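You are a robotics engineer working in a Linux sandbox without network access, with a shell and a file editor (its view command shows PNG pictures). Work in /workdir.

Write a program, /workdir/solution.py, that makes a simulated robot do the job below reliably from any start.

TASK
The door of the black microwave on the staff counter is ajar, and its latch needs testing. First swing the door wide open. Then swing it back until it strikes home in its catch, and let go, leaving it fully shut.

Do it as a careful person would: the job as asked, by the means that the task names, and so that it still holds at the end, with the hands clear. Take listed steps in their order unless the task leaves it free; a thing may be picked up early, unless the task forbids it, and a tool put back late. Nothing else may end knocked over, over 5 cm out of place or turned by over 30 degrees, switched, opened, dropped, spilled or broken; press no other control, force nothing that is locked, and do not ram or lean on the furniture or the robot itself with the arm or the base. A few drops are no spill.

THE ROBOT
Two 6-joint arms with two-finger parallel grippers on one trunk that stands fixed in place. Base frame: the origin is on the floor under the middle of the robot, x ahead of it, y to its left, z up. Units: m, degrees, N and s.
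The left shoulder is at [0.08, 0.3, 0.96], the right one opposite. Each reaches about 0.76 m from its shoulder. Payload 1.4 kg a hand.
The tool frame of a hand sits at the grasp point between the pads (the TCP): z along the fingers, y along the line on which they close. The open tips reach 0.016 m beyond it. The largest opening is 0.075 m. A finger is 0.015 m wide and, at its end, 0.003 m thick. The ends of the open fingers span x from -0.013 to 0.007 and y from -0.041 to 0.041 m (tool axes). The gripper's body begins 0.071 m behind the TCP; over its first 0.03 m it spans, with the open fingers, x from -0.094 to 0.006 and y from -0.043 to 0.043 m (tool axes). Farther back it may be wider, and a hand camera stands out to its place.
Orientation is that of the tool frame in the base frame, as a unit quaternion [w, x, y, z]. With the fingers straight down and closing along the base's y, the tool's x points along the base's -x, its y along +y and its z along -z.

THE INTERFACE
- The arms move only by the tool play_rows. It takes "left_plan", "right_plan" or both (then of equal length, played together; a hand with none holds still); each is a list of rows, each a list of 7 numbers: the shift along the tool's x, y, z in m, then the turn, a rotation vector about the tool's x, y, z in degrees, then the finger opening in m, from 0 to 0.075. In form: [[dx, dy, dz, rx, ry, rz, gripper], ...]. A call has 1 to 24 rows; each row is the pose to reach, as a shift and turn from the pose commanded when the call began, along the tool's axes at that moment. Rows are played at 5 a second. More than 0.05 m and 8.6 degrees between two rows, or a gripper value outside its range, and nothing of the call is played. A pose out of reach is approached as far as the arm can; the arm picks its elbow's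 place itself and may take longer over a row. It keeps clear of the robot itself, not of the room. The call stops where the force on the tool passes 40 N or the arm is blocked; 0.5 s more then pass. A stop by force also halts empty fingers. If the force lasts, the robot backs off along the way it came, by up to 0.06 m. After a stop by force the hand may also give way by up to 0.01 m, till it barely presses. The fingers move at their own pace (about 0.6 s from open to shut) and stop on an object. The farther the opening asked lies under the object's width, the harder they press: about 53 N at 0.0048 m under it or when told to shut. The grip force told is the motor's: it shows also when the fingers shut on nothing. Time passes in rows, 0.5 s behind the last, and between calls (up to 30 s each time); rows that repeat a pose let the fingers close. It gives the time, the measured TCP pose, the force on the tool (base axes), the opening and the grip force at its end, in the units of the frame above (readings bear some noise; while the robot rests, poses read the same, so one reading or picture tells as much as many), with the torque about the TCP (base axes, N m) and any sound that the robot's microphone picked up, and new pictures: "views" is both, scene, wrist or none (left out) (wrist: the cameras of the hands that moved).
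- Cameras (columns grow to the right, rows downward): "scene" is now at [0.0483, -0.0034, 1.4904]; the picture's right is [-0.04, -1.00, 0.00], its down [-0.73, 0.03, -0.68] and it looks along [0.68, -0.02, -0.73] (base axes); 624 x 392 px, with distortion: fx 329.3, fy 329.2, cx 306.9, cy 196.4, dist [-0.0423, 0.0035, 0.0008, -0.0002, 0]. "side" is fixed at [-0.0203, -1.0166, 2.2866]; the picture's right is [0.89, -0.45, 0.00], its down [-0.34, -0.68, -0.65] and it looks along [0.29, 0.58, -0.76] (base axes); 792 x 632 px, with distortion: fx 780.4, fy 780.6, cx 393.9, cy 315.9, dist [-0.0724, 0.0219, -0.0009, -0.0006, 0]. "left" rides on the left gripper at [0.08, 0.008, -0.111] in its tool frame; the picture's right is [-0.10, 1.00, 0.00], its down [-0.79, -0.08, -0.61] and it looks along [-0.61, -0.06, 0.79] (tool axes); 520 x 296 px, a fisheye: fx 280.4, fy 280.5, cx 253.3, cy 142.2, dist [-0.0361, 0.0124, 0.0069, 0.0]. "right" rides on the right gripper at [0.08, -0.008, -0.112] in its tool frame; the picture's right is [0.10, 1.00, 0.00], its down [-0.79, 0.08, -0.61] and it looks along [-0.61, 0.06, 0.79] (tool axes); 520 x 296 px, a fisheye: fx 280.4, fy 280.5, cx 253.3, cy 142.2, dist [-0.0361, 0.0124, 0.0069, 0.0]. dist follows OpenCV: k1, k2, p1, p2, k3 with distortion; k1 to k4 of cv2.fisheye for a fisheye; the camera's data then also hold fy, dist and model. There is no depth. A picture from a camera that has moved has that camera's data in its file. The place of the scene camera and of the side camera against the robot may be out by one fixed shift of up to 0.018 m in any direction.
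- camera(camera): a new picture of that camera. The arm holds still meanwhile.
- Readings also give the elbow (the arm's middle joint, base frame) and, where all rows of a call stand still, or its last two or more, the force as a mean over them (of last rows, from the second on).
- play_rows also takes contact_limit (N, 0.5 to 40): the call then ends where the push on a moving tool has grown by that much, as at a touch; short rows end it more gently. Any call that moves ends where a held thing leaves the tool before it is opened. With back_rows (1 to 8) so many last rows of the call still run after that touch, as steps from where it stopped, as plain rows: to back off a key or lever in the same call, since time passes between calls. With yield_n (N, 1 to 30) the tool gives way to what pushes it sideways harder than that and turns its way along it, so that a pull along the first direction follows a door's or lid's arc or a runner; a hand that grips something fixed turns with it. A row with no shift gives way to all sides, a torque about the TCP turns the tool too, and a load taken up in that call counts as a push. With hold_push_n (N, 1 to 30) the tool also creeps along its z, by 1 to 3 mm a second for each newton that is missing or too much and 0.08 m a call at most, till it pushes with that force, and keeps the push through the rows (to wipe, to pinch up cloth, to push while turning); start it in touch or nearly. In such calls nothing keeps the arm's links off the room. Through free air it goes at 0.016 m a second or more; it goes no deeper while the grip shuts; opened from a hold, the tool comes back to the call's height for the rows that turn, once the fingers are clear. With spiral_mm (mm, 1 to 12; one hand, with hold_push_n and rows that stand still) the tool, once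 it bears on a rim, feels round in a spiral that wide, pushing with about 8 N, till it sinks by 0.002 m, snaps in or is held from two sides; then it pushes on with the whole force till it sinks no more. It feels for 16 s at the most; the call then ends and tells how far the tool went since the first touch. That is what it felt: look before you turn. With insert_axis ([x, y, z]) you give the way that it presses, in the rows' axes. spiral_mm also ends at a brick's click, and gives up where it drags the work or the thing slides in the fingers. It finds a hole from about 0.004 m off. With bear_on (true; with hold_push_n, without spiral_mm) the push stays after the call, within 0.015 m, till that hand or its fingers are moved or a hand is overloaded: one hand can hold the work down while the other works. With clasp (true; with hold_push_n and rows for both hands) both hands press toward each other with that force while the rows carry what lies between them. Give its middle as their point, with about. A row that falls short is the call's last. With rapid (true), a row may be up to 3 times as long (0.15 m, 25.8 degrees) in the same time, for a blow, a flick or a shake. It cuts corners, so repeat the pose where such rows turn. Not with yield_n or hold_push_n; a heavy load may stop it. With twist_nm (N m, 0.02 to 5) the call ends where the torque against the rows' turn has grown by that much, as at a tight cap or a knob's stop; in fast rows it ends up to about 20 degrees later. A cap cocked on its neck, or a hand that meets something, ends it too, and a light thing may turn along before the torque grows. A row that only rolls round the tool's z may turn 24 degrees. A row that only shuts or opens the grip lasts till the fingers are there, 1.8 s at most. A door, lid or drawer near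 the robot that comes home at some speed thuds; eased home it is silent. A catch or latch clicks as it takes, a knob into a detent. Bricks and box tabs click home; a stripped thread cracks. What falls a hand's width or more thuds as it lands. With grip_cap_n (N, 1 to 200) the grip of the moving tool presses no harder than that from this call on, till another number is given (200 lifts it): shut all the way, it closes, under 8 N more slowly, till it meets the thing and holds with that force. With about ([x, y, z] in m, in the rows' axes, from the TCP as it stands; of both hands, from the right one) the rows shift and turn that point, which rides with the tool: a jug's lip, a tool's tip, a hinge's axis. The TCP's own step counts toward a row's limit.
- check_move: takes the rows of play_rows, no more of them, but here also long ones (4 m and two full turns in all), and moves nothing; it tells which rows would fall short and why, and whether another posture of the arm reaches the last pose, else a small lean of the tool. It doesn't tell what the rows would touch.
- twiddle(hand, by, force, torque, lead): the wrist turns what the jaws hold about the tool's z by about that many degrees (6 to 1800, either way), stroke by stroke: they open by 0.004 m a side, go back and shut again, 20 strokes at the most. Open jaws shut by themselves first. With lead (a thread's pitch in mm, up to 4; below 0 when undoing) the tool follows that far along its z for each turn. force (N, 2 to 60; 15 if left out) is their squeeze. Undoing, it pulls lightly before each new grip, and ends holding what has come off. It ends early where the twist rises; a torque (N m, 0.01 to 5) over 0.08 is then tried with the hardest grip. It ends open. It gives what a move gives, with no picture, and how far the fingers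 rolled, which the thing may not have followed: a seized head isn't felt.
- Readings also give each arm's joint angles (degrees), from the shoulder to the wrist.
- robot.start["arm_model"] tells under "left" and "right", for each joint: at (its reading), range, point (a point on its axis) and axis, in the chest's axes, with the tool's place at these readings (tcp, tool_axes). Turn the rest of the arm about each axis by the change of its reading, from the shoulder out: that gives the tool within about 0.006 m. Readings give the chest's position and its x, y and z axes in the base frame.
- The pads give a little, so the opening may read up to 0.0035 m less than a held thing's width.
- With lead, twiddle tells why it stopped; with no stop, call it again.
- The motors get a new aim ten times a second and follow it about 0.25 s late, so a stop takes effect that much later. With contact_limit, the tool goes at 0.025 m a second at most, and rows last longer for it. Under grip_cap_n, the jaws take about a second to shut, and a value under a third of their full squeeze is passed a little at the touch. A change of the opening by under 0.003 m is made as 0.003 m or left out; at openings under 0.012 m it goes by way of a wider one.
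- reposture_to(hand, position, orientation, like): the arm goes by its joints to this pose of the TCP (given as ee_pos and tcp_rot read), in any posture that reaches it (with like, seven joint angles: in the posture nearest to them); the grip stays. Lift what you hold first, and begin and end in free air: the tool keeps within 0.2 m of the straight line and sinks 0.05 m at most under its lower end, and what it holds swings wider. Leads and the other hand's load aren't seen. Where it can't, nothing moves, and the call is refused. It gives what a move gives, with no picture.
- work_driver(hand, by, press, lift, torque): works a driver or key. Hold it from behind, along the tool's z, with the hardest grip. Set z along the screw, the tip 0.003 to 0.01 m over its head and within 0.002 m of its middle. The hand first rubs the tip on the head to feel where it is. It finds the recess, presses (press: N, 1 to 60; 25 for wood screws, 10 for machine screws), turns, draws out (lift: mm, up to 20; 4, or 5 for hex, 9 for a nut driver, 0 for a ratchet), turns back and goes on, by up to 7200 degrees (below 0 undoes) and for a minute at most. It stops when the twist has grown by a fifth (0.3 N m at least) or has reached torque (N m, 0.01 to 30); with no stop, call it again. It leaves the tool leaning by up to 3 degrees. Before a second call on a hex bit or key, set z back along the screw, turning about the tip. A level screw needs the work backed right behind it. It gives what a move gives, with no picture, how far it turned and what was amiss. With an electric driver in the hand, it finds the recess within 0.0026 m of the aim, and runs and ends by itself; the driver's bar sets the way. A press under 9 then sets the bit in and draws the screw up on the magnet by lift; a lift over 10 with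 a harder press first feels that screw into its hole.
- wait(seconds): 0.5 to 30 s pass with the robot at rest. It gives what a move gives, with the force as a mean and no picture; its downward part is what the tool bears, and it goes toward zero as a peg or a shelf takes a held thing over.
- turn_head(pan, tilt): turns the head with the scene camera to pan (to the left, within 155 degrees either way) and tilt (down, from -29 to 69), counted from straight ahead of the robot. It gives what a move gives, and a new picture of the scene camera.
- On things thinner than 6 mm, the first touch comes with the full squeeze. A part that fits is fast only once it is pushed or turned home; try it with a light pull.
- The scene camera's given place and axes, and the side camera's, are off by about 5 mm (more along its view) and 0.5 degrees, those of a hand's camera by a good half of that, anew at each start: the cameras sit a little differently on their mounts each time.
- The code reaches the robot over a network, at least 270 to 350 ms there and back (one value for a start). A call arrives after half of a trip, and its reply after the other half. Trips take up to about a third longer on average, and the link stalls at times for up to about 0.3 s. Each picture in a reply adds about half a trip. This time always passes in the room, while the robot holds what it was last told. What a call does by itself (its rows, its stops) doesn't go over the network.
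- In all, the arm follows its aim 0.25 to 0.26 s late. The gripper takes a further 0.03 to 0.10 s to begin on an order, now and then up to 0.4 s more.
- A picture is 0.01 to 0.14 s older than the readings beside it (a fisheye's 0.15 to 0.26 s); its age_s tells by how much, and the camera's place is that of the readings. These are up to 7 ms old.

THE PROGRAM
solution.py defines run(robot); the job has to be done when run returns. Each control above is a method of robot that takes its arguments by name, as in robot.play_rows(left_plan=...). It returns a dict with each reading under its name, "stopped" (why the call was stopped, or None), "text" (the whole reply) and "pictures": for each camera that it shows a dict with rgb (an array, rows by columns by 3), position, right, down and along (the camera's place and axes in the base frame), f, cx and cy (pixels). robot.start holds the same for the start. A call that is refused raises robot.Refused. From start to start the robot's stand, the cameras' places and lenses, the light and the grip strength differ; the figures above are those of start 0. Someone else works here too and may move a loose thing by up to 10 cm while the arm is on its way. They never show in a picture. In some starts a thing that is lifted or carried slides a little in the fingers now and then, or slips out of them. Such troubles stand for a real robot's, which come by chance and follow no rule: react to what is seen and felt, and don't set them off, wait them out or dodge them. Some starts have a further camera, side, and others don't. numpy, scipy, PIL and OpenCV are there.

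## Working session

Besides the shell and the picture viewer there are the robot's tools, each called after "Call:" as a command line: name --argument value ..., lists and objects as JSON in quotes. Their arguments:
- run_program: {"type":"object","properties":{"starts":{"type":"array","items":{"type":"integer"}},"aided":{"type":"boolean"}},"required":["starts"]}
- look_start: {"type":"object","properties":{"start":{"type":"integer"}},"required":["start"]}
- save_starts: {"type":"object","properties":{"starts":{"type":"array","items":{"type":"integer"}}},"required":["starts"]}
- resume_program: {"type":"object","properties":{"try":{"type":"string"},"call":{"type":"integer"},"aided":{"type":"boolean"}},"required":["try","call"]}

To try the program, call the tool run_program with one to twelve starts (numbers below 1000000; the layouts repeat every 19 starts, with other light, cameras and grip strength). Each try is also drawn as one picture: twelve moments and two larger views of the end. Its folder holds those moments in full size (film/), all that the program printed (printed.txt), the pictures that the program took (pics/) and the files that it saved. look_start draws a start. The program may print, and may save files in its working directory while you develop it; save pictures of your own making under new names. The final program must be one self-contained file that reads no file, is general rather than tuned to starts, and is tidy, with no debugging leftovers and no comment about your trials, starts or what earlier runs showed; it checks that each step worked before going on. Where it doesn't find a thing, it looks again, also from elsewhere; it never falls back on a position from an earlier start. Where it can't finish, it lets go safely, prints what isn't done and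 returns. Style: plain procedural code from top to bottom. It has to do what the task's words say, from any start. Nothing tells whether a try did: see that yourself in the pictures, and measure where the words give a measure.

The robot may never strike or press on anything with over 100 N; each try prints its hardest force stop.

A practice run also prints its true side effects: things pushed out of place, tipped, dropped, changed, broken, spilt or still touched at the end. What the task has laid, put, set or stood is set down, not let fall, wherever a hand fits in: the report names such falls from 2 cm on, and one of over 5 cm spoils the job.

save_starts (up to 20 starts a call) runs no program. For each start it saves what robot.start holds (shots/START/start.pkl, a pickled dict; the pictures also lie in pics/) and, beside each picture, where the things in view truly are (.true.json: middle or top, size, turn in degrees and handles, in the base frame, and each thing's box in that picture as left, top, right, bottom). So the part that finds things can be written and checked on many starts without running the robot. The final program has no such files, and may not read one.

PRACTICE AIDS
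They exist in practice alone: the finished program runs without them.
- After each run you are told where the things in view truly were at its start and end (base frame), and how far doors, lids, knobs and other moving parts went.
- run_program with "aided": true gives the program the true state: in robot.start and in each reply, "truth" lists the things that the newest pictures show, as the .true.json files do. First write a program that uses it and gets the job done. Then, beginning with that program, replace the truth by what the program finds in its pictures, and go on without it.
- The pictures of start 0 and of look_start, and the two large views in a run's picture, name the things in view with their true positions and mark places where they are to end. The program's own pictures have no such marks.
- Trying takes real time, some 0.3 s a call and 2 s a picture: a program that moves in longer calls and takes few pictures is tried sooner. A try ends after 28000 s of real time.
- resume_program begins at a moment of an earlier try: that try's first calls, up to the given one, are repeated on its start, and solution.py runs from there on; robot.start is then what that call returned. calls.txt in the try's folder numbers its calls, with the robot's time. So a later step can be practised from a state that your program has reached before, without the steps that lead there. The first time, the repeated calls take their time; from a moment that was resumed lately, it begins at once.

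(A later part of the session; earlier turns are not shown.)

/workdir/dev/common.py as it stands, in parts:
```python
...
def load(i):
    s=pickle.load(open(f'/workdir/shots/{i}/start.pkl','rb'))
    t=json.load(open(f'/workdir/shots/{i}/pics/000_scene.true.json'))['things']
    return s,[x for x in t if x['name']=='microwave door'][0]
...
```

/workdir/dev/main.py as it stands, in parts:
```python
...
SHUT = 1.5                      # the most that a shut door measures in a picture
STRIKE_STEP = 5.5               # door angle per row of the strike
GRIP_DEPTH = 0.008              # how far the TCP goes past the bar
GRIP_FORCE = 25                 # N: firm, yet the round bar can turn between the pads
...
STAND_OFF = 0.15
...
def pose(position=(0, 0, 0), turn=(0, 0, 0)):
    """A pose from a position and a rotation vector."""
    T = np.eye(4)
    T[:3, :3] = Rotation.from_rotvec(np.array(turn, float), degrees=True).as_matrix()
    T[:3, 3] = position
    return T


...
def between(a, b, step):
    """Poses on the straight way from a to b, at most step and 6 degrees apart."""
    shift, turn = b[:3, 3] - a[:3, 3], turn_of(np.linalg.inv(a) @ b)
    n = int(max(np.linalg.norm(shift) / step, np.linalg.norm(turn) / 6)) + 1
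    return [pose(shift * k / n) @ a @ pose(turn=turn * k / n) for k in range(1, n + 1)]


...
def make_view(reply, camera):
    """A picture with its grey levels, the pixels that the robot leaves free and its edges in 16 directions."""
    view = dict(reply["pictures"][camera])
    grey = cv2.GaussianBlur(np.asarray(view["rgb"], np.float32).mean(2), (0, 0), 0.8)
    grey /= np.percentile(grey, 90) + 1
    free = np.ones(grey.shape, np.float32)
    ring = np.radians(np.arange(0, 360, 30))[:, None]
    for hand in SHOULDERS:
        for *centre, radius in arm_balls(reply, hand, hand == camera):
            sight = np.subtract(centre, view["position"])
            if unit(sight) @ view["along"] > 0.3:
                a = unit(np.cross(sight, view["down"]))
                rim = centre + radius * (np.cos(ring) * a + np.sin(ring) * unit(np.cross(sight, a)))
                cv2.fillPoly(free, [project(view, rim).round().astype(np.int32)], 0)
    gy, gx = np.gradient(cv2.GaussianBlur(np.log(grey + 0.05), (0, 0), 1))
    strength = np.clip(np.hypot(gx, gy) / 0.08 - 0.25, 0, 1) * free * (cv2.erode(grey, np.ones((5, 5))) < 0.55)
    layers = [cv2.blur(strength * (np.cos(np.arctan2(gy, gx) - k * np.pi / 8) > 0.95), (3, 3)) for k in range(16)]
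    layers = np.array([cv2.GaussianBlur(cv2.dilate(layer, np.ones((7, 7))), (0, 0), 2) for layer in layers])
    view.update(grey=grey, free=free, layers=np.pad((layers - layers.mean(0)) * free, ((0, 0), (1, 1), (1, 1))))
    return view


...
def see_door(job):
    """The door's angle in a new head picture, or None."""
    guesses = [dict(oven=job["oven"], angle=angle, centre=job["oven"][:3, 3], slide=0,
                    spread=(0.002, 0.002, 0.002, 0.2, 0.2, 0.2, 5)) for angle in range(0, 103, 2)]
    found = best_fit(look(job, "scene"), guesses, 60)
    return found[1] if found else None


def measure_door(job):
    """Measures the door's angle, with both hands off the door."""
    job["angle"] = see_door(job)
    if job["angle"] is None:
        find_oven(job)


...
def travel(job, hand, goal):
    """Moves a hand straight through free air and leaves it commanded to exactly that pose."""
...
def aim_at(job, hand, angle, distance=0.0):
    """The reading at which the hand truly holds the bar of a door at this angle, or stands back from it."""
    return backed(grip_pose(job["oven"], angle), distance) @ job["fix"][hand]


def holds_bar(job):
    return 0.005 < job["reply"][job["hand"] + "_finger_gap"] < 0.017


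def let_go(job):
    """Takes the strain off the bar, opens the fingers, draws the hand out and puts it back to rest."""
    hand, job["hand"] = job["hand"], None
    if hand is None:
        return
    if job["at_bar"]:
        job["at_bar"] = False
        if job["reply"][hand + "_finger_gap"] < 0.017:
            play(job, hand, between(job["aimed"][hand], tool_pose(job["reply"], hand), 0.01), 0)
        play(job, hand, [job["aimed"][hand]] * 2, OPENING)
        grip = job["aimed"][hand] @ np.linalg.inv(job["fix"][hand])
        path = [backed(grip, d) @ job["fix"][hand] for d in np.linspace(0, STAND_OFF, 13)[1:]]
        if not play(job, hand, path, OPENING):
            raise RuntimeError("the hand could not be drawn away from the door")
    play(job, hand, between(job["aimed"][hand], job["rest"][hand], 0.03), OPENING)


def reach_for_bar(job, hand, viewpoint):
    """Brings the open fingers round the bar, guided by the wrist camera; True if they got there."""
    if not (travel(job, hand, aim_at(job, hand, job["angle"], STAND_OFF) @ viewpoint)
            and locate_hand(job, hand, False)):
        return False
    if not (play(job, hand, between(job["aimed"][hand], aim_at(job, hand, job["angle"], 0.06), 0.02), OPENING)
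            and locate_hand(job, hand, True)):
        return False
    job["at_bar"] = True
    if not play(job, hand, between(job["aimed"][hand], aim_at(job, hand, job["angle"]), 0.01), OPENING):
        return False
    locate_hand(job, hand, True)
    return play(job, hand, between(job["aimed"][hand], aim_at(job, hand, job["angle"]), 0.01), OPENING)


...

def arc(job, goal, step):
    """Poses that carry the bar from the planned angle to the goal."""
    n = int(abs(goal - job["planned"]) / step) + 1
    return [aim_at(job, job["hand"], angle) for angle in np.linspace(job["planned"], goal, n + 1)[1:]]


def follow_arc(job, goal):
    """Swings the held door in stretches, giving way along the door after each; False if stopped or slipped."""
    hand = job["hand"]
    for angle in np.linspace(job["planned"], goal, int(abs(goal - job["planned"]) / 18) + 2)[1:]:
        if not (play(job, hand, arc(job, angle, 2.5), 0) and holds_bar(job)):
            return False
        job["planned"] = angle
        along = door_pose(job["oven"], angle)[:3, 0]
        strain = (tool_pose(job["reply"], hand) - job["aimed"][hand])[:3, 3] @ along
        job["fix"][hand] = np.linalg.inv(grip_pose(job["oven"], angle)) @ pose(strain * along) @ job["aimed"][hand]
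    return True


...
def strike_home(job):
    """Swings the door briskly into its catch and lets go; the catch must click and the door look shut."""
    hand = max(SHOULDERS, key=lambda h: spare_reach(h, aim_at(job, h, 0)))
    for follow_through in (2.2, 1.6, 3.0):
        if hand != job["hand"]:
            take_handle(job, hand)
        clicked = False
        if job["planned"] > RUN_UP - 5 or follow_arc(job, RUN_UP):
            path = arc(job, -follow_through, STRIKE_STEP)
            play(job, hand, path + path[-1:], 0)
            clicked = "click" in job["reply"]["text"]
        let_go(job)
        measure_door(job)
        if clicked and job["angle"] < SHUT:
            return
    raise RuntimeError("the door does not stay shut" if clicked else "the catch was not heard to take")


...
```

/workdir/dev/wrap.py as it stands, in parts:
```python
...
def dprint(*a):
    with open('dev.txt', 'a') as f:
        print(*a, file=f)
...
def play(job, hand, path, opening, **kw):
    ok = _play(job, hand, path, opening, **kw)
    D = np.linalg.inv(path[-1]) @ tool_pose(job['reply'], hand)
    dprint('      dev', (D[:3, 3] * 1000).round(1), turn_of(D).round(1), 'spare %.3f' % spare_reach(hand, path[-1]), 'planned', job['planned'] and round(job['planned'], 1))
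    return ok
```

```bash
cd /workdir/runs; for i in 8 12; do echo == $i; tail -n 34 009_start$i/dev.txt | cut -c1-330 | head -22; done; echo; for d in 009_start*; do echo $d $(grep -A1 "click" $d/dev.txt | cut -c1-150| tr '\n' ' ' | sed 's/ q \[.*planned/ planned/') $(tail -n1 $d/dev.txt); done; grep -c FAILED 009*/dev.txt | tr '\n' ' '
```

```text
== 8
# 39 reposture_to r 80.5 F [1.3, -0.9, 0.9] gap 0.04 0.1 q [56, -6, 0, 144, -49, 155, -1] [18.2] []
# 40 wait {'seconds': 0.5} [18.2] []
# 41 camera {'camera': 'right'} [18.2] ['taken']
   fit angle 18.13 n 133 mean 0.92 door 70 0.99
   locate True [ 2.5 -6.7 -6.9] [ 0.9 -0.5  8.1] bar [  4.7 -10.1 134.9]
# 42 play_rows r 84.9 F [-4.9, -5.0, 0.1] gap 0.04 0.1 q [46, 10, 0, 129, -51, 157, 6] [18.2] []
      dev [-0.9 -1.3 -1.7] [-0.4 -0.1 -0.2] spare 0.060 planned 17.6
# 43 wait {'seconds': 0.5} [18.2] []
# 44 camera {'camera': 'right'} [18.2] ['taken']
   fit angle 18.09 n 125 mean 0.87 door 61 0.91
   locate True [ 2.7 -6.6 -6.6] [ 1.7 -0.4  8.3] bar [ 1.   0.2 54.1]
# 45 play_rows r 89.0 F [-2.3, -1.7, 2.6] gap 0.04 0.1 q [39, 19, 0, 116, -47, 159, 7] [18.2] []
      dev [-1.9 -1.1 -2.1] [-0.4 -0.   0.1] spare 0.054 planned 17.6
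# 46 wait {'seconds': 0.5} [18.2] []
# 47 camera {'camera': 'right'} [18.2] ['taken']
   fit angle 18.29 n 152 mean 0.90 door 60 0.89
   locate True [ 3.  -8.1 -5.1] [ 1.5 -0.4  8.3] bar [ 2.2  0.6 -5.2]
# 48 play_rows r 92.1 F [-3.7, -2.1, 0.7] gap 0.04 0.0 q [39, 19, 0, 116, -47, 159, 7] [18.2] []
      dev [-2.3 -0.2 -2.6] [-0.4 -0.1  0.2] spare 0.055 planned 17.6
# 49 play_rows r 95.0 F [-1.8, -0.6, 1.0] gap 0.0112 26.8 q [39, 20, 0, 116, -48, 159, 7] [18.2] []
      dev [-1.4 -0.8 -2.2] [-0.1 -0.2  0.1] spare 0.055 planned 17.6
# 50 play_rows r 96.8 F [-0.9, -0.2, 0.4] gap 0.0111 27.2 q [19, 13, 0, 125, -50, 122, 6] [-0.0] ['heard: click', 'stops so far: 1, the hardest at 40 N', 'stopped in row 5 (right hand): the force on the tool passed its limit at 40 N (the readings are from after the stop); the commanded pose is now the measured one']
== 12
# 39 reposture_to r 77.0 F [0.6, -0.4, 1.5] gap 0.04 0.1 q [52, -6, 0, 144, -48, 150, 1] [17.8] []
# 40 wait {'seconds': 0.5} [17.8] []
# 41 camera {'camera': 'right'} [17.8] ['taken']
   fit angle 17.91 n 130 mean 0.87 door 66 0.94
   locate True [ 7.7 -3.2 -5.9] [-1.1  1.3 -1.9] bar [ 13.6  -0.3 134.8]
# 42 play_rows r 81.2 F [-3.9, -2.1, -0.3] gap 0.04 0.1 q [43, 11, 0, 126, -46, 151, 1] [17.8] []
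      dev [-2.3  0.  -2.1] [-0.6 -0.3  0.3] spare 0.076 planned 16.3
# 43 wait {'seconds': 0.5} [17.8] []
# 44 camera {'camera': 'right'} [17.8] ['taken']
   fit angle 17.80 n 125 mean 0.88 door 61 0.93
   locate True [ 9.7 -3.4 -6.6] [-0.4  1.4 -1.7] bar [ 4.9 -1.9 53.6]
# 45 play_rows r 85.0 F [-4.7, -2.2, 0.1] gap 0.04 0.2 q [37, 21, 0, 114, -42, 154, 2] [17.8] []
      dev [-1.3 -0.7 -2.4] [-0.3 -0.1  0.3] spare 0.069 planned 16.3
# 46 wait {'seconds': 0.5} [17.8] []
# 47 camera {'camera': 'right'} [17.8] ['taken']
   fit angle 17.97 n 155 mean 0.87 door 59 0.87
   locate True [10.2 -5.1 -5.3] [-0.5  1.1 -1.8] bar [ 2.1 -0.4 -5.1]
# 48 play_rows r 87.9 F [-2.2, -1.7, 0.4] gap 0.04 0.1 q [37, 21, 0, 113, -42, 154, 1] [17.8] []
      dev [-1.5  0.  -2. ] [-0.4 -0.   0.1] spare 0.069 planned 16.3
# 49 play_rows r 90.5 F [-2.5, -2.3, 0.5] gap 0.0112 28.5 q [37, 21, 0, 113, -42, 154, 1] [17.7] []
      dev [-1.5 -0.4 -1.6] [-0.2  0.  -0.1] spare 0.069 planned 16.3
# 50 play_rows r 92.2 F [-1.5, -0.1, 0.5] gap 0.0112 27.5 q [18, 16, 0, 122, -46, 120, -1] [-0.0] ['heard: click', 'stops so far: 1, the hardest at 40 N', 'stopped in row 5 (right hand): the force on the tool passed its limit at 40 N (the readings are from after the stop); the commanded pose is now the measured one']

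009_start10 # 50 play_rows r 96.1 F [-5.9, 3.8, 0.7] gap 0.0107 23.1 planned 16.6 fit angle 0.44 n 186 mean 0.95 door 74 0.96
009_start11 # 50 play_rows r 96.4 F [-14.1, 5.0, 0.4] gap 0.0117 23.1 planned 16.3 fit angle 0.61 n 181 mean 0.98 door 75 0.99
009_start12 # 50 play_rows r 92.2 F [-1.5, -0.1, 0.5] gap 0.0112 27.5 planned 18.0 fit angle 0.65 n 182 mean 0.97 door 75 0.96
009_start13 # 50 play_rows r 96.5 F [-12.6, 3.9, 0.9] gap 0.0105 27.9 planned 18.2 fit angle 0.57 n 180 mean 0.97 door 75 0.98
009_start14 # 53 play_rows r 99.0 F [-13.8, 3.8, 0.4] gap 0.0117 28.3 planned 15.1 fit angle 0.44 n 181 mean 0.96 door 74 0.97
009_start3 # 53 play_rows r 100.3 F [-21.6, 3.2, 3.5] gap 0.0109 22.1 planned 15.7 fit angle 0.51 n 174 mean 0.99 door 76 0.99
009_start4 # 50 play_rows r 96.1 F [-5.0, 4.3, 0.7] gap 0.0101 21.8 planned 16.6 fit angle 0.48 n 186 mean 0.94 door 74 0.91
009_start5 # 50 play_rows r 96.2 F [-10.9, 4.5, 2.4] gap 0.0118 25.5 planned 16.5 fit angle 0.49 n 182 mean 0.98 door 75 0.99
009_start6 # 50 play_rows r 93.1 F [-15.5, 3.9, -0.5] gap 0.0118 27.2 planned 18.9 fit angle 0.79 n 173 mean 0.98 door 75 0.98
009_start7 # 53 play_rows r 101.2 F [-14.5, 4.6, 0.3] gap 0.0112 26.1 planned 15.0 fit angle 0.49 n 186 mean 0.94 door 74 0.92
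009_start8 # 50 play_rows r 96.8 F [-0.9, -0.2, 0.4] gap 0.0111 27.2 planned 18.3 fit angle 0.37 n 180 mean 0.94 door 74 0.93
009_start9 # 50 play_rows r 95.4 F [-16.4, 4.9, 1.7] gap 0.011 22.0 planned 17.6 fit angle 0.58 n 175 mean 0.99 door 75 0.99
009_start10/dev.txt:0 009_start11/dev.txt:0 009_start12/dev.txt:0 009_start13/dev.txt:0 009_start14/dev.txt:0 009_start3/dev.txt:0 009_start4/dev.txt:0 009_start5/dev.txt:0 009_start6/dev.txt:0 009_start7/dev.txt:0 009_start8/dev.txt:0 009_start9/dev.txt:0 
```

```bash
cd /workdir/dev; cp main.py main_v1.py; python3 - <<'EOF'
s=open('main.py').read()
def rep(a,b):
    global s
    assert s.count(a)==1,a
    s=s.replace(a,b)
rep("STRIKE_STEP = 5.5               # door angle per row of the strike\n",
    "STRIKE_STEP = 4.5               # door angle per row of the strike\nFOLLOW_THROUGH = 2.2            # door angle by which the strike is aimed past the catch\n")
rep('''    """The door's angle in a new head picture, or None."""''','''    """The door's angle in a new head picture, or None if the oven isn't seen in its known place."""''')
rep('''    return found[1] if found else None
''','''    return found[1] if found and np.linalg.norm((found[0] - job["oven"])[:3, 3]) < 0.015 else None
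''')
rep('''    """Measures the door's angle, with both hands off the door."""''','''    """Measures the door's angle, with both hands off the door; finds the oven anew if need be."""''')
rep('''    if not (travel(job, hand, aim_at(job, hand, job["angle"], STAND_OFF) @ viewpoint)
            and locate_hand(job, hand, False)):
        return False
''','''    if not travel(job, hand, aim_at(job, hand, job["angle"], STAND_OFF) @ viewpoint):
        return False
    measure_door(job)
    if not locate_hand(job, hand, False):
        return False
''')
rep('''def arc(job, goal, step):
    """Poses that carry the bar from the planned angle to the goal."""
    n = int(abs(goal - job["planned"]) / step) + 1
    return [aim_at(job, job["hand"], angle) for angle in np.linspace(job["planned"], goal, n + 1)[1:]]


''','''def steps_to(start, goal, step):
    """Even steps from start to goal, none longer than step."""
    return np.linspace(start, goal, int(abs(goal - start) / step) + 2)[1:]


''')
rep('''    for angle in np.linspace(job["planned"], goal, int(abs(goal - job["planned"]) / 18) + 2)[1:]:
        if not (play(job, hand, arc(job, angle, 2.5), 0) and holds_bar(job)):
''','''    for angle in steps_to(job["planned"], goal, 18):
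        path = [aim_at(job, hand, a) for a in steps_to(job["planned"], angle, 2.5)]
        if not (play(job, hand, path, 0) and holds_bar(job)):
''')
rep('''    for follow_through in (2.2, 1.6, 3.0):
''','''    past = FOLLOW_THROUGH
    for _ in range(3):
''')
rep('''            path = arc(job, -follow_through, STRIKE_STEP)
            play(job, hand, path + path[-1:], 0)
            clicked = "click" in job["reply"]["text"]
''','''            path = [aim_at(job, hand, a) for a in np.arange(-past, job["planned"], STRIKE_STEP)[::-1]]
            too_hard = not play(job, hand, path + path[-1:], 0)
            clicked = "click" in job["reply"]["text"]
            past += -0.8 if too_hard else 0.8
''')
rep('''for d in np.linspace(0, STAND_OFF, 13)[1:]]''','''for d in steps_to(0, STAND_OFF, 0.013)]''')
open('main.py','w').write(s)
EOF
cat > fault.py <<'EOF'


# ---- fault injection (development only) ----
FAULTS = @@
state = dict(done=set())
def once(k):
    if k in state['done']: return False
    state['done'].add(k); dprint('!!!! inject', k); return True
_run2 = run
def run(robot):
    global FOLLOW_THROUGH
    state['fault'] = f = FAULTS[round(robot.start['pictures']['scene']['f'], 1)]
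    dprint('FAULT', f)
    if f[0] == 'head': robot.turn_head(pan=f[1], tilt=f[2])
    if f[0] == 'past': FOLLOW_THROUGH = f[1]
    _run2(robot)
_locate2 = locate_hand
def locate_hand(job, hand, known):
    f = state['fault']
    if f[0] == 'blind':
        state['n', hand] = state.get(('n', hand), 0) + 1
        if state['n', hand] in f[1]:
            dprint('!!!! blind'); return False
    ok = _locate2(job, hand, known)
    if f[0] == 'miss' and known and not job['at_bar'] and once(('miss', hand)):
        job['fix'][hand] = job['fix'][hand] @ pose(f[1]); state['skip'] = True
    return ok
_best2 = best_fit
def best_fit(view, guesses, least):
    if state.pop('skip', False): return None
    return _best2(view, guesses, least)
_arc2 = follow_arc
def follow_arc(job, goal):
    f = state['fault']
    if f[0] == 'slip':
        for at, way in f[1]:
            if np.sign(goal - job['planned']) == way and (goal - at) * way > 0 and (at - job['planned']) * way > -6 and once((at, way)):
                _arc2(job, at)
                h = job['hand']
                play(job, h, [job['aimed'][h]] * 2, 0.03)
                job['fix'][h] = pose((0, 0, -0.04)) @ job['fix'][h]
                play(job, h, between(job['aimed'][h], aim_at(job, h, at), 0.02), 0.03)
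                play(job, h, [job['aimed'][h]] * 2, 0)
    return _arc2(job, goal)
EOF
cat > mkfault.py <<'EOF'
import sys
from common import load
F=eval(sys.argv[1])
D={round(load(i)[0]['pictures']['scene']['f'],1):f for i,f in F.items()}
assert len(D)==len(F)
open('../solution.py','w').write(open('main.py').read()+open('wrap.py').read()+open('fault.py').read().replace('@@',repr(D)))
print(D)
EOF
python3 mkfault.py "{0:('slip',[(50,1),(96,-1)]),1:('slip',[(75,1),(60,-1)]),2:('slip',[(88,1),(30,-1)]),3:('blind',(1,2)),4:('blind',(2,)),5:('past',-2.5),6:('past',4.5),7:('head',70,10),8:('miss',(0,0,-0.035)),9:('miss',(0,0.024,0))}"
```

```text
{329.3: ('slip', [(50, 1), (96, -1)]), 273.9: ('slip', [(75, 1), (60, -1)]), 343.2: ('slip', [(88, 1), (30, -1)]), 287.3: ('blind', (1, 2)), 333.2: ('blind', (2,)), 308.1: ('past', -2.5), 301.7: ('past', 4.5), 339.5: ('head', 70, 10), 293.4: ('miss', (0, 0, -0.035)), 303.0: ('miss', (0, 0.024, 0))}
```

Call:
run_program --starts '[0,1,2,3,4,5,6,7,8,9]' --aided true

```text
start 0: the program ran to its end; ended at 180 s after 95 calls; force stops 0; side effects: none; picture: runs/010_start0/film.png
truly, at the start (base frame, m): microwave door middle [0.664, -0.16, 1.041], turned to 25.0 degrees (shut 0.0, open 100.0); microwave timer dial middle [0.527, -0.362, 0.997], turned to -0.0 degrees (shut 0.0, open 300.0); microwave power dial middle [0.527, -0.362, 1.094], turned to 180.0 degrees (shut 0.0, open 180.0)
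truly, at the end (base frame, m): microwave door middle [0.671, -0.001, 1.041], turned to 79.8 degrees (shut 0.0, open 100.0); microwave timer dial middle [0.527, -0.362, 0.997], turned to -0.0 degrees (shut 0.0, open 300.0); microwave power dial middle [0.527, -0.362, 1.094], turned to 180.0 degrees (shut 0.0, open 180.0)
truly, parts that move: microwave door turns from 0 (shut) to 100 (open) degrees: 25 at the start, 25 to 97.4 on the way, 79.8 at the end; microwave timer dial turns from 0 (shut) to 300 (open) degrees: -0 at the start, -0 to -0 on the way, -0 at the end; microwave power dial turns from 0 (shut) to 180 (open) degrees: 180 at the start, 180 to 180 on the way, 180 at the end; microwave turntable turns from 0 (shut) to 90 (open) degrees: 0 at the start, 0 to 0 on the way, 0 at the end
The door stands wide open at 97 degrees.
Not done: the door is not known to be shut in its catch (the handle could not be gripped).

start 1: the program ran to its end; ended at 119 s after 66 calls; force stops 0; side effects: none; picture: runs/010_start1/film.png
truly, at the start (base frame, m): microwave door middle [0.699, -0.054, 1.041], turned to 25.0 degrees (shut 0.0, open 100.0); microwave timer dial middle [0.562, -0.256, 0.997], turned to -0.0 degrees (shut 0.0, open 300.0); microwave power dial middle [0.562, -0.256, 1.094], turned to 180.0 degrees (shut 0.0, open 180.0)
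truly, at the end (base frame, m): microwave door middle [0.698, 0.088, 1.041], turned to 73.4 degrees (shut 0.0, open 100.0); microwave timer dial middle [0.562, -0.256, 0.997], turned to -0.0 degrees (shut 0.0, open 300.0); microwave power dial middle [0.562, -0.256, 1.094], turned to 180.0 degrees (shut 0.0, open 180.0)
truly, parts that move: microwave door turns from 0 (shut) to 100 (open) degrees: 25 at the start, 25 to 73.4 on the way, 73.4 at the end; microwave timer dial turns from 0 (shut) to 300 (open) degrees: -0 at the start, -0 to -0 on the way, -0 at the end; microwave power dial turns from 0 (shut) to 180 (open) degrees: 180 at the start, 180 to 180 on the way, 180 at the end; microwave turntable turns from 0 (shut) to 90 (open) degrees: 0 at the start, 0 to 0 on the way, 0 at the end
Not done: the door was not swung wide open, and it is not shut (the handle could not be gripped).

start 2: the program ran to its end; ended at 163 s after 87 calls; force stops 0; side effects: none; picture: runs/010_start2/film.png
truly, at the start (base frame, m): microwave door middle [0.664, -0.089, 1.041], turned to 25.0 degrees (shut 0.0, open 100.0); microwave timer dial middle [0.527, -0.291, 0.997], turned to -0.0 degrees (shut 0.0, open 300.0); microwave power dial middle [0.527, -0.291, 1.094], turned to 180.0 degrees (shut 0.0, open 180.0)
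truly, at the end (base frame, m): microwave door middle [0.709, -0.148, 1.041], turned to -0.0 degrees (shut 0.0, open 100.0); microwave timer dial middle [0.527, -0.291, 0.997], turned to -0.0 degrees (shut 0.0, open 300.0); microwave power dial middle [0.527, -0.291, 1.094], turned to 180.0 degrees (shut 0.0, open 180.0)
truly, parts that move: microwave door turns from 0 (shut) to 100 (open) degrees: 25 at the start, -0 to 96 on the way, -0 at the end; microwave timer dial turns from 0 (shut) to 300 (open) degrees: -0 at the start, -0 to -0 on the way, -0 at the end; microwave power dial turns from 0 (shut) to 180 (open) degrees: 180 at the start, 180 to 180 on the way, 180 at the end; microwave turntable turns from 0 (shut) to 90 (open) degrees: 0 at the start, 0 to 0 on the way, 0 at the end
The door stands wide open at 95 degrees.
The door has clicked home and is shut; the hands are clear.

start 3: the program ran to its end; ended at 176 s after 91 calls; force stops 0; side effects: none; picture: runs/010_start3/film.png
truly, at the start (base frame, m): microwave door middle [0.664, -0.16, 1.041], turned to 25.0 degrees (shut 0.0, open 100.0); microwave timer dial middle [0.527, -0.362, 0.997], turned to -0.0 degrees (shut 0.0, open 300.0); microwave power dial middle [0.527, -0.362, 1.094], turned to 180.0 degrees (shut 0.0, open 180.0)
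truly, at the end (base frame, m): microwave door middle [0.709, -0.219, 1.041], turned to -0.0 degrees (shut 0.0, open 100.0); microwave timer dial middle [0.527, -0.362, 0.997], turned to -0.0 degrees (shut 0.0, open 300.0); microwave power dial middle [0.527, -0.362, 1.094], turned to 180.0 degrees (shut 0.0, open 180.0)
truly, parts that move: microwave door turns from 0 (shut) to 100 (open) degrees: 25 at the start, -0 to 95.8 on the way, -0 at the end; microwave timer dial turns from 0 (shut) to 300 (open) degrees: -0 at the start, -0 to -0 on the way, -0 at the end; microwave power dial turns from 0 (shut) to 180 (open) degrees: 180 at the start, 180 to 180 on the way, 180 at the end; microwave turntable turns from 0 (shut) to 90 (open) degrees: 0 at the start, 0 to 0 on the way, 0 at the end
The door stands wide open at 95 degrees.
The door has clicked home and is shut; the hands are clear.

start 4: the program ran to its end; ended at 147 s after 80 calls; force stops 0; side effects: none; picture: runs/010_start4/film.png
truly, at the start (base frame, m): microwave door middle [0.699, -0.054, 1.041], turned to 25.0 degrees (shut 0.0, open 100.0); microwave timer dial middle [0.562, -0.256, 0.997], turned to -0.0 degrees (shut 0.0, open 300.0); microwave power dial middle [0.562, -0.256, 1.094], turned to 180.0 degrees (shut 0.0, open 180.0)
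truly, at the end (base frame, m): microwave door middle [0.744, -0.113, 1.041], turned to -0.0 degrees (shut 0.0, open 100.0); microwave timer dial middle [0.562, -0.256, 0.997], turned to -0.0 degrees (shut 0.0, open 300.0); microwave power dial middle [0.562, -0.256, 1.094], turned to 180.0 degrees (shut 0.0, open 180.0)
truly, parts that move: microwave door turns from 0 (shut) to 100 (open) degrees: 25 at the start, -0 to 97.9 on the way, -0 at the end; microwave timer dial turns from 0 (shut) to 300 (open) degrees: -0 at the start, -0 to -0 on the way, -0 at the end; microwave power dial turns from 0 (shut) to 180 (open) degrees: 180 at the start, 180 to 180 on the way, 180 at the end; microwave turntable turns from 0 (shut) to 90 (open) degrees: 0 at the start, 0 to 0 on the way, 0 at the end
The door stands wide open at 97 degrees.
The door has clicked home and is shut; the hands are clear.

start 5: the program ran to its end; ended at 189 s after 104 calls; force stops 0; side effects: none; picture: runs/010_start5/film.png
truly, at the start (base frame, m): microwave door middle [0.664, -0.089, 1.041], turned to 25.0 degrees (shut 0.0, open 100.0); microwave timer dial middle [0.527, -0.291, 0.997], turned to -0.0 degrees (shut 0.0, open 300.0); microwave power dial middle [0.527, -0.291, 1.094], turned to 180.0 degrees (shut 0.0, open 180.0)
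truly, at the end (base frame, m): microwave door middle [0.709, -0.148, 1.041], turned to -0.0 degrees (shut 0.0, open 100.0); microwave timer dial middle [0.527, -0.291, 0.997], turned to -0.0 degrees (shut 0.0, open 300.0); microwave power dial middle [0.527, -0.291, 1.094], turned to 180.0 degrees (shut 0.0, open 180.0)
truly, parts that move: microwave door turns from 0 (shut) to 100 (open) degrees: 25 at the start, 0 to 97 on the way, -0 at the end; microwave timer dial turns from 0 (shut) to 300 (open) degrees: -0 at the start, -0 to -0 on the way, -0 at the end; microwave power dial turns from 0 (shut) to 180 (open) degrees: 180 at the start, 180 to 180 on the way, 180 at the end; microwave turntable turns from 0 (shut) to 90 (open) degrees: 0 at the start, 0 to 0 on the way, 0 at the end
The door stands wide open at 96 degrees.
The door has clicked home and is shut; the hands are clear.

start 6: the program ran to its end; ended at 108 s after 60 calls; force stops 1, the hardest at 40 N; side effects: none; picture: runs/010_start6/film.png
truly, at the start (base frame, m): microwave door middle [0.664, -0.16, 1.041], turned to 25.0 degrees (shut 0.0, open 100.0); microwave timer dial middle [0.527, -0.362, 0.997], turned to -0.0 degrees (shut 0.0, open 300.0); microwave power dial middle [0.527, -0.362, 1.094], turned to 180.0 degrees (shut 0.0, open 180.0)
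truly, at the end (base frame, m): microwave door middle [0.709, -0.219, 1.041], turned to -0.0 degrees (shut 0.0, open 100.0); microwave timer dial middle [0.527, -0.362, 0.997], turned to -0.0 degrees (shut 0.0, open 300.0); microwave power dial middle [0.527, -0.362, 1.094], turned to 180.0 degrees (shut 0.0, open 180.0)
truly, parts that move: microwave door turns from 0 (shut) to 100 (open) degrees: 25 at the start, -0 to 95.9 on the way, -0 at the end; microwave timer dial turns from 0 (shut) to 300 (open) degrees: -0 at the start, -0 to -0 on the way, -0 at the end; microwave power dial turns from 0 (shut) to 180 (open) degrees: 180 at the start, 180 to 180 on the way, 180 at the end; microwave turntable turns from 0 (shut) to 90 (open) degrees: 0 at the start, 0 to 0 on the way, 0 at the end
The door stands wide open at 95 degrees.
The door has clicked home and is shut; the hands are clear.

start 7: the program ran to its end; ended at 127 s after 65 calls; force stops 0; side effects: none; picture: runs/010_start7/film.png
truly, at the start (base frame, m): microwave door middle [0.699, -0.054, 1.041], turned to 25.0 degrees (shut 0.0, open 100.0); microwave timer dial middle [0.562, -0.256, 0.997], turned to -0.0 degrees (shut 0.0, open 300.0); microwave power dial middle [0.562, -0.256, 1.094], turned to 180.0 degrees (shut 0.0, open 180.0)
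truly, at the end (base frame, m): microwave door middle [0.744, -0.113, 1.041], turned to -0.0 degrees (shut 0.0, open 100.0); microwave timer dial middle [0.562, -0.256, 0.997], turned to -0.0 degrees (shut 0.0, open 300.0); microwave power dial middle [0.562, -0.256, 1.094], turned to 180.0 degrees (shut 0.0, open 180.0)
truly, parts that move: microwave door turns from 0 (shut) to 100 (open) degrees: 25 at the start, -0 to 95.6 on the way, -0 at the end; microwave timer dial turns from 0 (shut) to 300 (open) degrees: -0 at the start, -0 to -0 on the way, -0 at the end; microwave power dial turns from 0 (shut) to 180 (open) degrees: 180 at the start, 180 to 180 on the way, 180 at the end; microwave turntable turns from 0 (shut) to 90 (open) degrees: 0 at the start, 0 to 0 on the way, 0 at the end
The door stands wide open at 95 degrees.
The door has clicked home and is shut; the hands are clear.

start 8: the program ran to its end; ended at 182 s after 97 calls; force stops 0; side effects: none; picture: runs/010_start8/film.png
truly, at the start (base frame, m): microwave door middle [0.664, -0.089, 1.041], turned to 25.0 degrees (shut 0.0, open 100.0); microwave timer dial middle [0.527, -0.291, 0.997], turned to -0.0 degrees (shut 0.0, open 300.0); microwave power dial middle [0.527, -0.291, 1.094], turned to 180.0 degrees (shut 0.0, open 180.0)
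truly, at the end (base frame, m): microwave door middle [0.709, -0.148, 1.041], turned to -0.0 degrees (shut 0.0, open 100.0); microwave timer dial middle [0.527, -0.291, 0.997], turned to -0.0 degrees (shut 0.0, open 300.0); microwave power dial middle [0.527, -0.291, 1.094], turned to 180.0 degrees (shut 0.0, open 180.0)
truly, parts that move: microwave door turns from 0 (shut) to 100 (open) degrees: 25 at the start, -0 to 95.7 on the way, -0 at the end; microwave timer dial turns from 0 (shut) to 300 (open) degrees: -0 at the start, -0 to -0 on the way, -0 at the end; microwave power dial turns from 0 (shut) to 180 (open) degrees: 180 at the start, 180 to 180 on the way, 180 at the end; microwave turntable turns from 0 (shut) to 90 (open) degrees: 0 at the start, 0 to 0 on the way, 0 at the end
The door stands wide open at 95 degrees.
The door has clicked home and is shut; the hands are clear.

start 9: the program ran to its end; ended at 111 s after 60 calls; force stops 0; side effects: none; picture: runs/010_start9/film.png
truly, at the start (base frame, m): microwave door middle [0.664, -0.16, 1.041], turned to 25.0 degrees (shut 0.0, open 100.0); microwave timer dial middle [0.527, -0.362, 0.997], turned to -0.0 degrees (shut 0.0, open 300.0); microwave power dial middle [0.527, -0.362, 1.094], turned to 180.0 degrees (shut 0.0, open 180.0)
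truly, at the end (base frame, m): microwave door middle [0.709, -0.219, 1.041], turned to -0.0 degrees (shut 0.0, open 100.0); microwave timer dial middle [0.527, -0.362, 0.997], turned to -0.0 degrees (shut 0.0, open 300.0); microwave power dial middle [0.527, -0.362, 1.094], turned to 180.0 degrees (shut 0.0, open 180.0)
truly, parts that move: microwave door turns from 0 (shut) to 100 (open) degrees: 25 at the start, -0 to 98.4 on the way, -0 at the end; microwave timer dial turns from 0 (shut) to 300 (open) degrees: -0 at the start, -0 to -0 on the way, -0 at the end; microwave power dial turns from 0 (shut) to 180 (open) degrees: 180 at the start, 180 to 180 on the way, 180 at the end; microwave turntable turns from 0 (shut) to 90 (open) degrees: 0 at the start, 0 to 0 on the way, 0 at the end
The door stands wide open at 98 degrees.
The door has clicked home and is shut; the hands are clear.
```

```bash
cd /workdir/runs; grep -v "dev \[" 010_start1/dev.txt | grep -v " wait " | sed -n '/inject/,$p' | cut -c1-170 | head -60; ls 010_start1/pics | tr '\n' ' '; echo; grep -v "dev \[" 010_start5/dev.txt | grep -E "click|play_rows r" | cut -c1-150 | tail -40
```

```text
!!!! inject (75, 1)
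# 20 play_rows l 36.7 F [2.1, -3.0, 0.0] gap 0.0111 26.3 q [26, 19, 0, 118, -49, 79, 2] [40.1] []
# 21 play_rows l 38.9 F [1.5, -2.0, -0.2] gap 0.0108 25.3 q [12, 16, 0, 122, -50, 66, 2] [57.0] []
# 22 play_rows l 41.1 F [-1.8, -3.0, -0.4] gap 0.0108 25.2 q [-1, 23, 0, 113, -47, 49, 2] [72.7] []
# 23 play_rows l 42.5 F [-3.3, -0.2, -1.1] gap 0.0297 0.0 q [-1, 23, 0, 113, -47, 50, 2] [72.7] []
# 24 play_rows l 44.0 F [5.0, 0.3, -0.5] gap 0.0297 0.0 q [-5, 18, 0, 120, -48, 47, 2] [73.4] []
# 25 play_rows l 46.4 F [3.0, 0.6, -1.3] gap 0.0 28.7 q [-5, 18, 0, 120, -49, 47, 2] [73.4] []
# 26 play_rows l 48.3 F [-8.1, -3.3, 0.5] gap 0.0 28.7 q [-14, 32, 0, 98, -43, 27, 4] [73.4] []
# 27 play_rows l 49.3 F [0.2, -0.1, -0.3] gap 0.0 28.7 q [-14, 32, 0, 98, -43, 27, 4] [73.4] []
# 28 play_rows l 50.7 F [-0.3, -0.2, 0.1] gap 0.04 0.1 q [-14, 32, 0, 98, -43, 27, 4] [73.4] []
# 29 play_rows l 54.1 F [2.9, -0.1, 1.8] gap 0.04 0.1 q [-25, 2, 0, 139, -53, 34, 3] [73.4] []
# 30 play_rows l 58.1 F [-8.5, 0.3, -1.6] gap 0.04 0.0 q [0, 25, 0, 89, 66, 89, -1] [73.4] []
# 32 camera {'camera': 'scene'} [73.4] ['taken']
   fit angle 72.89 n 350 mean 0.86 door 102 0.85
# 33 play_rows l 64.7 F [0.6, 0.4, 3.3] gap 0.04 0.1 q [1, -27, 0, 159, -43, 75, 2] [73.4] []
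# 34 reposture_to l 65.7 F [-0.4, 0.3, 0.8] gap 0.04 0.0 q [1, -26, 0, 159, -43, 75, 2] [73.4] []
# 36 camera {'camera': 'scene'} [73.4] ['taken']
   fit angle 72.84 n 350 mean 0.86 door 102 0.84
# 38 camera {'camera': 'left'} [73.4] ['taken']
   fit angle 73.10 n 253 mean 0.85 door 54 0.94
   locate True [-21.9  -0.9  15.9] [ 2.7 -0.3  0.3] bar [-12.1   2.1 200.6]
# 39 play_rows l 73.1 F [-5.1, -0.3, -0.2] gap 0.04 0.1 q [-1, 10, 0, 124, -46, 59, 0] [73.4] []
# 41 camera {'camera': 'left'} [73.4] ['taken']
   fit FAILED
   locate False [-21.9  -0.9  15.9] [ 2.7 -0.3  0.3] bar [ 2.8  1.  53.8]
# 42 play_rows l 79.0 F [-8.6, 1.0, -1.8] gap 0.04 0.1 q [0, 25, 0, 89, 66, 89, 0] [73.4] []
# 44 camera {'camera': 'scene'} [73.4] ['taken']
   fit angle 72.96 n 350 mean 0.86 door 102 0.85
# 45 play_rows l 85.3 F [3.6, 0.0, 2.2] gap 0.04 0.2 q [1, -18, 0, 138, -17, 73, -4] [73.4] []
# 46 reposture_to l 86.3 F [2.2, -0.1, 0.9] gap 0.04 0.1 q [1, -18, 0, 138, -17, 73, -4] [73.4] []
# 48 camera {'camera': 'scene'} [73.4] ['taken']
   fit angle 72.85 n 350 mean 0.86 door 102 0.84
# 50 camera {'camera': 'left'} [73.4] ['taken']
   fit angle 72.92 n 329 mean 0.81 door 88 0.89
   locate True [-4.7 -2.5 -2.7] [ 1.2 -1.2 -0.9] bar [-20.9   0.7 142.5]
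# 51 play_rows l 93.2 F [-3.2, -0.5, 2.0] gap 0.04 0.0 q [-2, 9, 0, 132, -52, 60, 2] [73.4] []
# 53 camera {'camera': 'left'} [73.4] ['taken']
   fit FAILED
   locate False [-4.7 -2.5 -2.7] [ 1.2 -1.2 -0.9] bar [-1.6  0.3 55.4]
# 54 play_rows l 99.2 F [-8.5, -0.8, -2.2] gap 0.04 0.0 q [0, 24, 0, 89, 66, 89, 0] [73.4] []
# 56 camera {'camera': 'scene'} [73.4] ['taken']
   fit angle 72.85 n 350 mean 0.86 door 102 0.84
# 57 play_rows l 105.2 F [4.0, 0.2, 2.1] gap 0.04 0.0 q [3, -18, 0, 131, -5, 77, -3] [73.4] []
# 58 reposture_to l 106.2 F [0.7, 0.1, 0.5] gap 0.04 0.1 q [3, -18, 0, 131, -5, 76, -3] [73.4] []
# 60 camera {'camera': 'scene'} [73.4] ['taken']
   fit angle 72.77 n 350 mean 0.86 door 102 0.85
# 62 camera {'camera': 'left'} [73.4] ['taken']
   fit angle 73.03 n 278 mean 0.80 door 36 0.69
   locate True [-14.2  -2.4  -6.5] [ 1.1 -0.2 -0.3] bar [-26.6  -0.4 142.2]
# 63 play_rows l 113.3 F [-5.4, -0.5, 0.4] gap 0.04 0.0 q [-2, 7, 0, 130, -47, 60, 1] [73.4] []
# 65 camera {'camera': 'left'} [73.4] ['taken']
   fit FAILED
   locate False [-14.2  -2.4  -6.5] [ 1.1 -0.2 -0.3] bar [-1.6  0.5 54.1]
# 66 play_rows l 119.2 F [-7.9, 0.0, -1.1] gap 0.04 0.0 q [0, 25, 0, 89, 66, 89, 0] [73.4] []
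000_left.json 000_left.png 000_right.json 000_right.png 000_scene.json 000_scene.png 000_side.json 000_side.png 002_scene.json 002_scene.png 003_scene.json 003_scene.png 005_scene.json 005_scene.png 010_scene.json 010_scene.png 012_left.json 012_left.png 016_left.json 016_left.png 020_left.json 020_left.png 040_scene.json 040_scene.png 045_scene.json 045_scene.png 047_left.json 047_left.png 051_left.json 051_left.png 055_scene.json 055_scene.png 060_scene.json 060_scene.png 062_left.json 062_left.png 066_left.json 066_left.png 070_scene.json 070_scene.png 075_scene.json 075_scene.png 077_left.json 077_left.png 081_left.json 081_left.png 
# 40 play_rows r 79.3 F [2.0, 2.4, 1.7] gap 0.04 0.0 q [52, -7, 0, 145, -49, 149, 0] [16.7] []
# 46 play_rows r 87.4 F [-4.2, -3.7, -0.1] gap 0.04 0.0 q [45, 9, 0, 128, -47, 154, 0] [16.7] []
# 49 play_rows r 91.4 F [-4.0, -2.4, -0.4] gap 0.04 0.1 q [39, 20, 0, 116, -46, 156, -1] [16.7] []
# 52 play_rows r 94.5 F [3.6, 3.8, -0.2] gap 0.04 0.1 q [38, 20, 0, 116, -45, 156, -1] [16.7] []
# 53 play_rows r 97.3 F [1.1, 1.2, 0.2] gap 0.0118 26.0 q [38, 20, 0, 116, -45, 156, -1] [16.7] []
# 54 play_rows r 99.2 F [5.7, 0.3, -0.9] gap 0.0118 25.9 q [21, 14, 0, 124, -48, 124, -2] [0.8] []
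# 55 play_rows r 100.2 F [-2.8, -1.7, -0.4] gap 0.0118 25.6 q [20, 14, 0, 124, -48, 123, -2] [0.4] ['heard: click']
# 56 play_rows r 101.6 F [-0.1, -1.3, -0.4] gap 0.0397 0.0 q [21, 14, 0, 124, -48, 124, -2] [0.0] []
# 57 play_rows r 105.0 F [3.2, 2.1, 0.2] gap 0.0397 0.1 q [15, -25, 0, 159, -44, 98, -2] [0.0] []
# 58 play_rows r 109.0 F [-5.2, 0.6, -0.9] gap 0.0397 0.1 q [0, 5, 0, 114, 60, 90, 0] [0.0] []
# 61 play_rows r 115.5 F [-0.2, 0.2, 3.1] gap 0.0397 0.1 q [10, -27, 0, 159, -42, 92, -1] [0.0] []
# 67 play_rows r 123.6 F [-4.5, -3.0, 0.4] gap 0.0397 0.1 q [20, 0, 0, 142, -52, 113, -2] [0.0] []
# 70 play_rows r 128.0 F [-4.8, -1.7, -0.3] gap 0.0397 0.2 q [20, 14, 0, 125, -50, 120, -3] [0.0] []
# 73 play_rows r 131.0 F [-2.6, -1.6, -0.3] gap 0.0397 0.1 q [20, 14, 0, 125, -50, 120, -3] [0.0] []
# 74 play_rows r 133.6 F [-2.1, -1.4, 2.0] gap 0.0118 27.3 q [20, 14, 0, 124, -50, 121, -2] [0.0] []
# 75 play_rows r 135.7 F [-4.4, -3.7, -0.3] gap 0.0118 26.9 q [36, 19, 0, 118, -48, 153, -2] [14.5] []
# 76 play_rows r 137.3 F [5.4, -0.3, -0.6] gap 0.0118 27.1 q [21, 14, 0, 124, -50, 124, -2] [0.8] []
# 77 play_rows r 138.3 F [0.7, -1.6, -0.2] gap 0.0118 27.1 q [21, 14, 0, 124, -50, 123, -2] [0.5] ['heard: click']
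# 78 play_rows r 139.8 F [-0.1, -0.7, -0.8] gap 0.0397 0.0 q [20, 14, 0, 124, -50, 123, -2] [0.0] []
# 79 play_rows r 143.1 F [2.6, 2.3, -1.1] gap 0.0397 0.0 q [15, -25, 0, 159, -46, 99, -2] [0.0] []
# 80 play_rows r 147.1 F [-4.0, 0.8, -0.5] gap 0.0397 0.0 q [0, 6, 0, 114, 60, 89, 0] [0.0] []
# 83 play_rows r 154.0 F [-1.9, -1.0, 1.5] gap 0.0397 0.0 q [11, -26, 0, 160, -44, 93, -2] [0.0] []
# 89 play_rows r 162.4 F [-5.9, -2.6, 0.2] gap 0.0397 0.1 q [20, 0, 0, 142, -52, 113, -2] [0.0] []
# 92 play_rows r 166.8 F [-7.6, -2.6, 0.3] gap 0.0397 0.1 q [20, 13, 0, 125, -49, 121, -3] [0.0] []
# 95 play_rows r 169.9 F [-2.9, -0.5, -0.2] gap 0.0397 0.1 q [20, 13, 0, 125, -49, 121, -2] [0.0] []
# 96 play_rows r 172.6 F [-1.9, -0.2, -0.9] gap 0.0118 23.2 q [20, 13, 0, 125, -49, 122, -2] [-0.0] []
# 97 play_rows r 174.8 F [-4.2, -2.1, 2.0] gap 0.0118 22.7 q [37, 19, 0, 117, -47, 154, -2] [14.0] []
# 98 play_rows r 176.7 F [1.0, 1.0, -0.9] gap 0.0118 22.5 q [20, 14, 0, 125, -50, 123, -2] [-0.0] ['heard: click']
# 99 play_rows r 177.7 F [-2.6, -0.5, -0.8] gap 0.0118 23.4 q [20, 14, 0, 125, -50, 123, -2] [-0.0] []
# 100 play_rows r 179.2 F [-1.9, -1.0, -0.3] gap 0.0397 0.1 q [20, 14, 0, 125, -50, 123, -2] [-0.0] []
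# 101 play_rows r 182.5 F [3.9, 0.2, -1.1] gap 0.0397 0.0 q [12, -25, 0, 159, -46, 96, -2] [-0.0] []
# 102 play_rows r 186.5 F [-7.0, -0.3, -1.1] gap 0.0397 0.1 q [0, 5, 0, 114, 60, 90, 0] [-0.0] []
```

```bash
cd /workdir/runs; python3 - <<'EOF'
import cv2,numpy as np,glob
a=[cv2.imread(f'010_start1/pics/{n}_left.png') for n in ('047','051','016')]
import os
L=sorted(glob.glob('010_start0/pics/*_left.png'));print(L)
a+= [cv2.imread(p) for p in L[-2:]]+[cv2.imread(sorted(glob.glob('010_start2/pics/*_left.png'))[-2])]
cv2.imwrite('/tmp/a.png',np.vstack([np.hstack(a[:3]),np.hstack(a[3:])]))
EOF
for i in 0 2; do grep -E "inject|locate|fit FAILED" 010_start$i/dev.txt | cut -c1-120; echo; done
```

```text
['010_start0/pics/000_left.png', '010_start0/pics/012_left.png', '010_start0/pics/016_left.png', '010_start0/pics/020_left.png', '010_start0/pics/045_left.png', '010_start0/pics/049_left.png', '010_start0/pics/053_left.png', '010_start0/pics/083_left.png', '010_start0/pics/087_left.png', '010_start0/pics/097_left.png', '010_start0/pics/100_left.png', '010_start0/pics/110_left.png', '010_start0/pics/113_left.png']
   locate True [-10.8  -0.6   3.1] [ 2.  -1.8 -1.4] bar [-13.8  -7.5 143.7]
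   locate True [-13.4   2.4   0.7] [ 2.  -2.9 -0.1] bar [ 1.5  4.9 53.1]
   locate True [-15.9   1.4   0.5] [ 1.8 -3.3  0.8] bar [ 2.5  0.2 -4.3]
!!!! inject (50, 1)
   locate True [-10.8   1.6   2. ] [ 2.  -1.8 -0.9] bar [ 12.    0.7 183. ]
   locate True [-12.8   3.1   2.6] [ 2.  -3.1  0.8] bar [-0.3  4.  54.9]
   locate True [-13.3   3.1   1.6] [ 2.  -3.4  1.7] bar [ 1.3  2.5 -7.1]
!!!! inject (96, -1)
   locate True [-11.1   4.9   2.8] [ 2.2 -3.3  2.7] bar [ -1.8   1.8 186.4]
   fit FAILED
   locate False [-11.1   4.9   2.8] [ 2.2 -3.3  2.7] bar [ 4.3  1.  52.4]
   locate True [-17.9   5.5   8.2] [ 2.6 -3.2  3.1] bar [-42.9  -4.7 165.6]
   fit FAILED
   locate False [-17.9   5.5   8.2] [ 2.6 -3.2  3.1] bar [-2.7  2.8 55.3]
   locate True [-17.1   5.9   7.8] [ 2.6 -3.4  3.2] bar [-16.4  -2.5 151.8]
   fit FAILED
   locate False [-17.1   5.9   7.8] [ 2.6 -3.4  3.2] bar [-4.4  1.8 54.4]

   locate True [23.  12.7 29.5] [0.9 2.9 2. ] bar [ 29.3  11.2 170.9]
   locate True [27.3 17.1 25.1] [0.9 3.9 0.5] bar [ 6.5  4.8 50.1]
   locate True [26.7 19.1 22.5] [ 0.7  4.2 -0.4] bar [ 3.9  3.4 -8.2]
!!!! inject (88, 1)
   locate True [ 8.2 12.9 24.5] [ 0.7  4.3 -2.5] bar [-16.   -3.  187.4]
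   locate True [ 7.8 14.  24.3] [ 0.9  4.3 -2.8] bar [ 2.   0.  54.7]
   fit FAILED
   locate False [ 7.8 14.  24.3] [ 0.9  4.3 -2.8] bar [ 3.6 -0.7 -5.9]
!!!! inject (30, -1)
   locate True [4.  6.4 8.2] [-0.6  0.   3.2] bar [  6.1   6.8 149.7]
   locate True [5.  6.5 6.7] [0.  0.1 3.4] bar [ 4.2  0.7 52.3]
   locate True [6.5 1.1 7. ] [-0.9 -0.2  2.4] bar [ 3.4 -4.4 -5.4]
```

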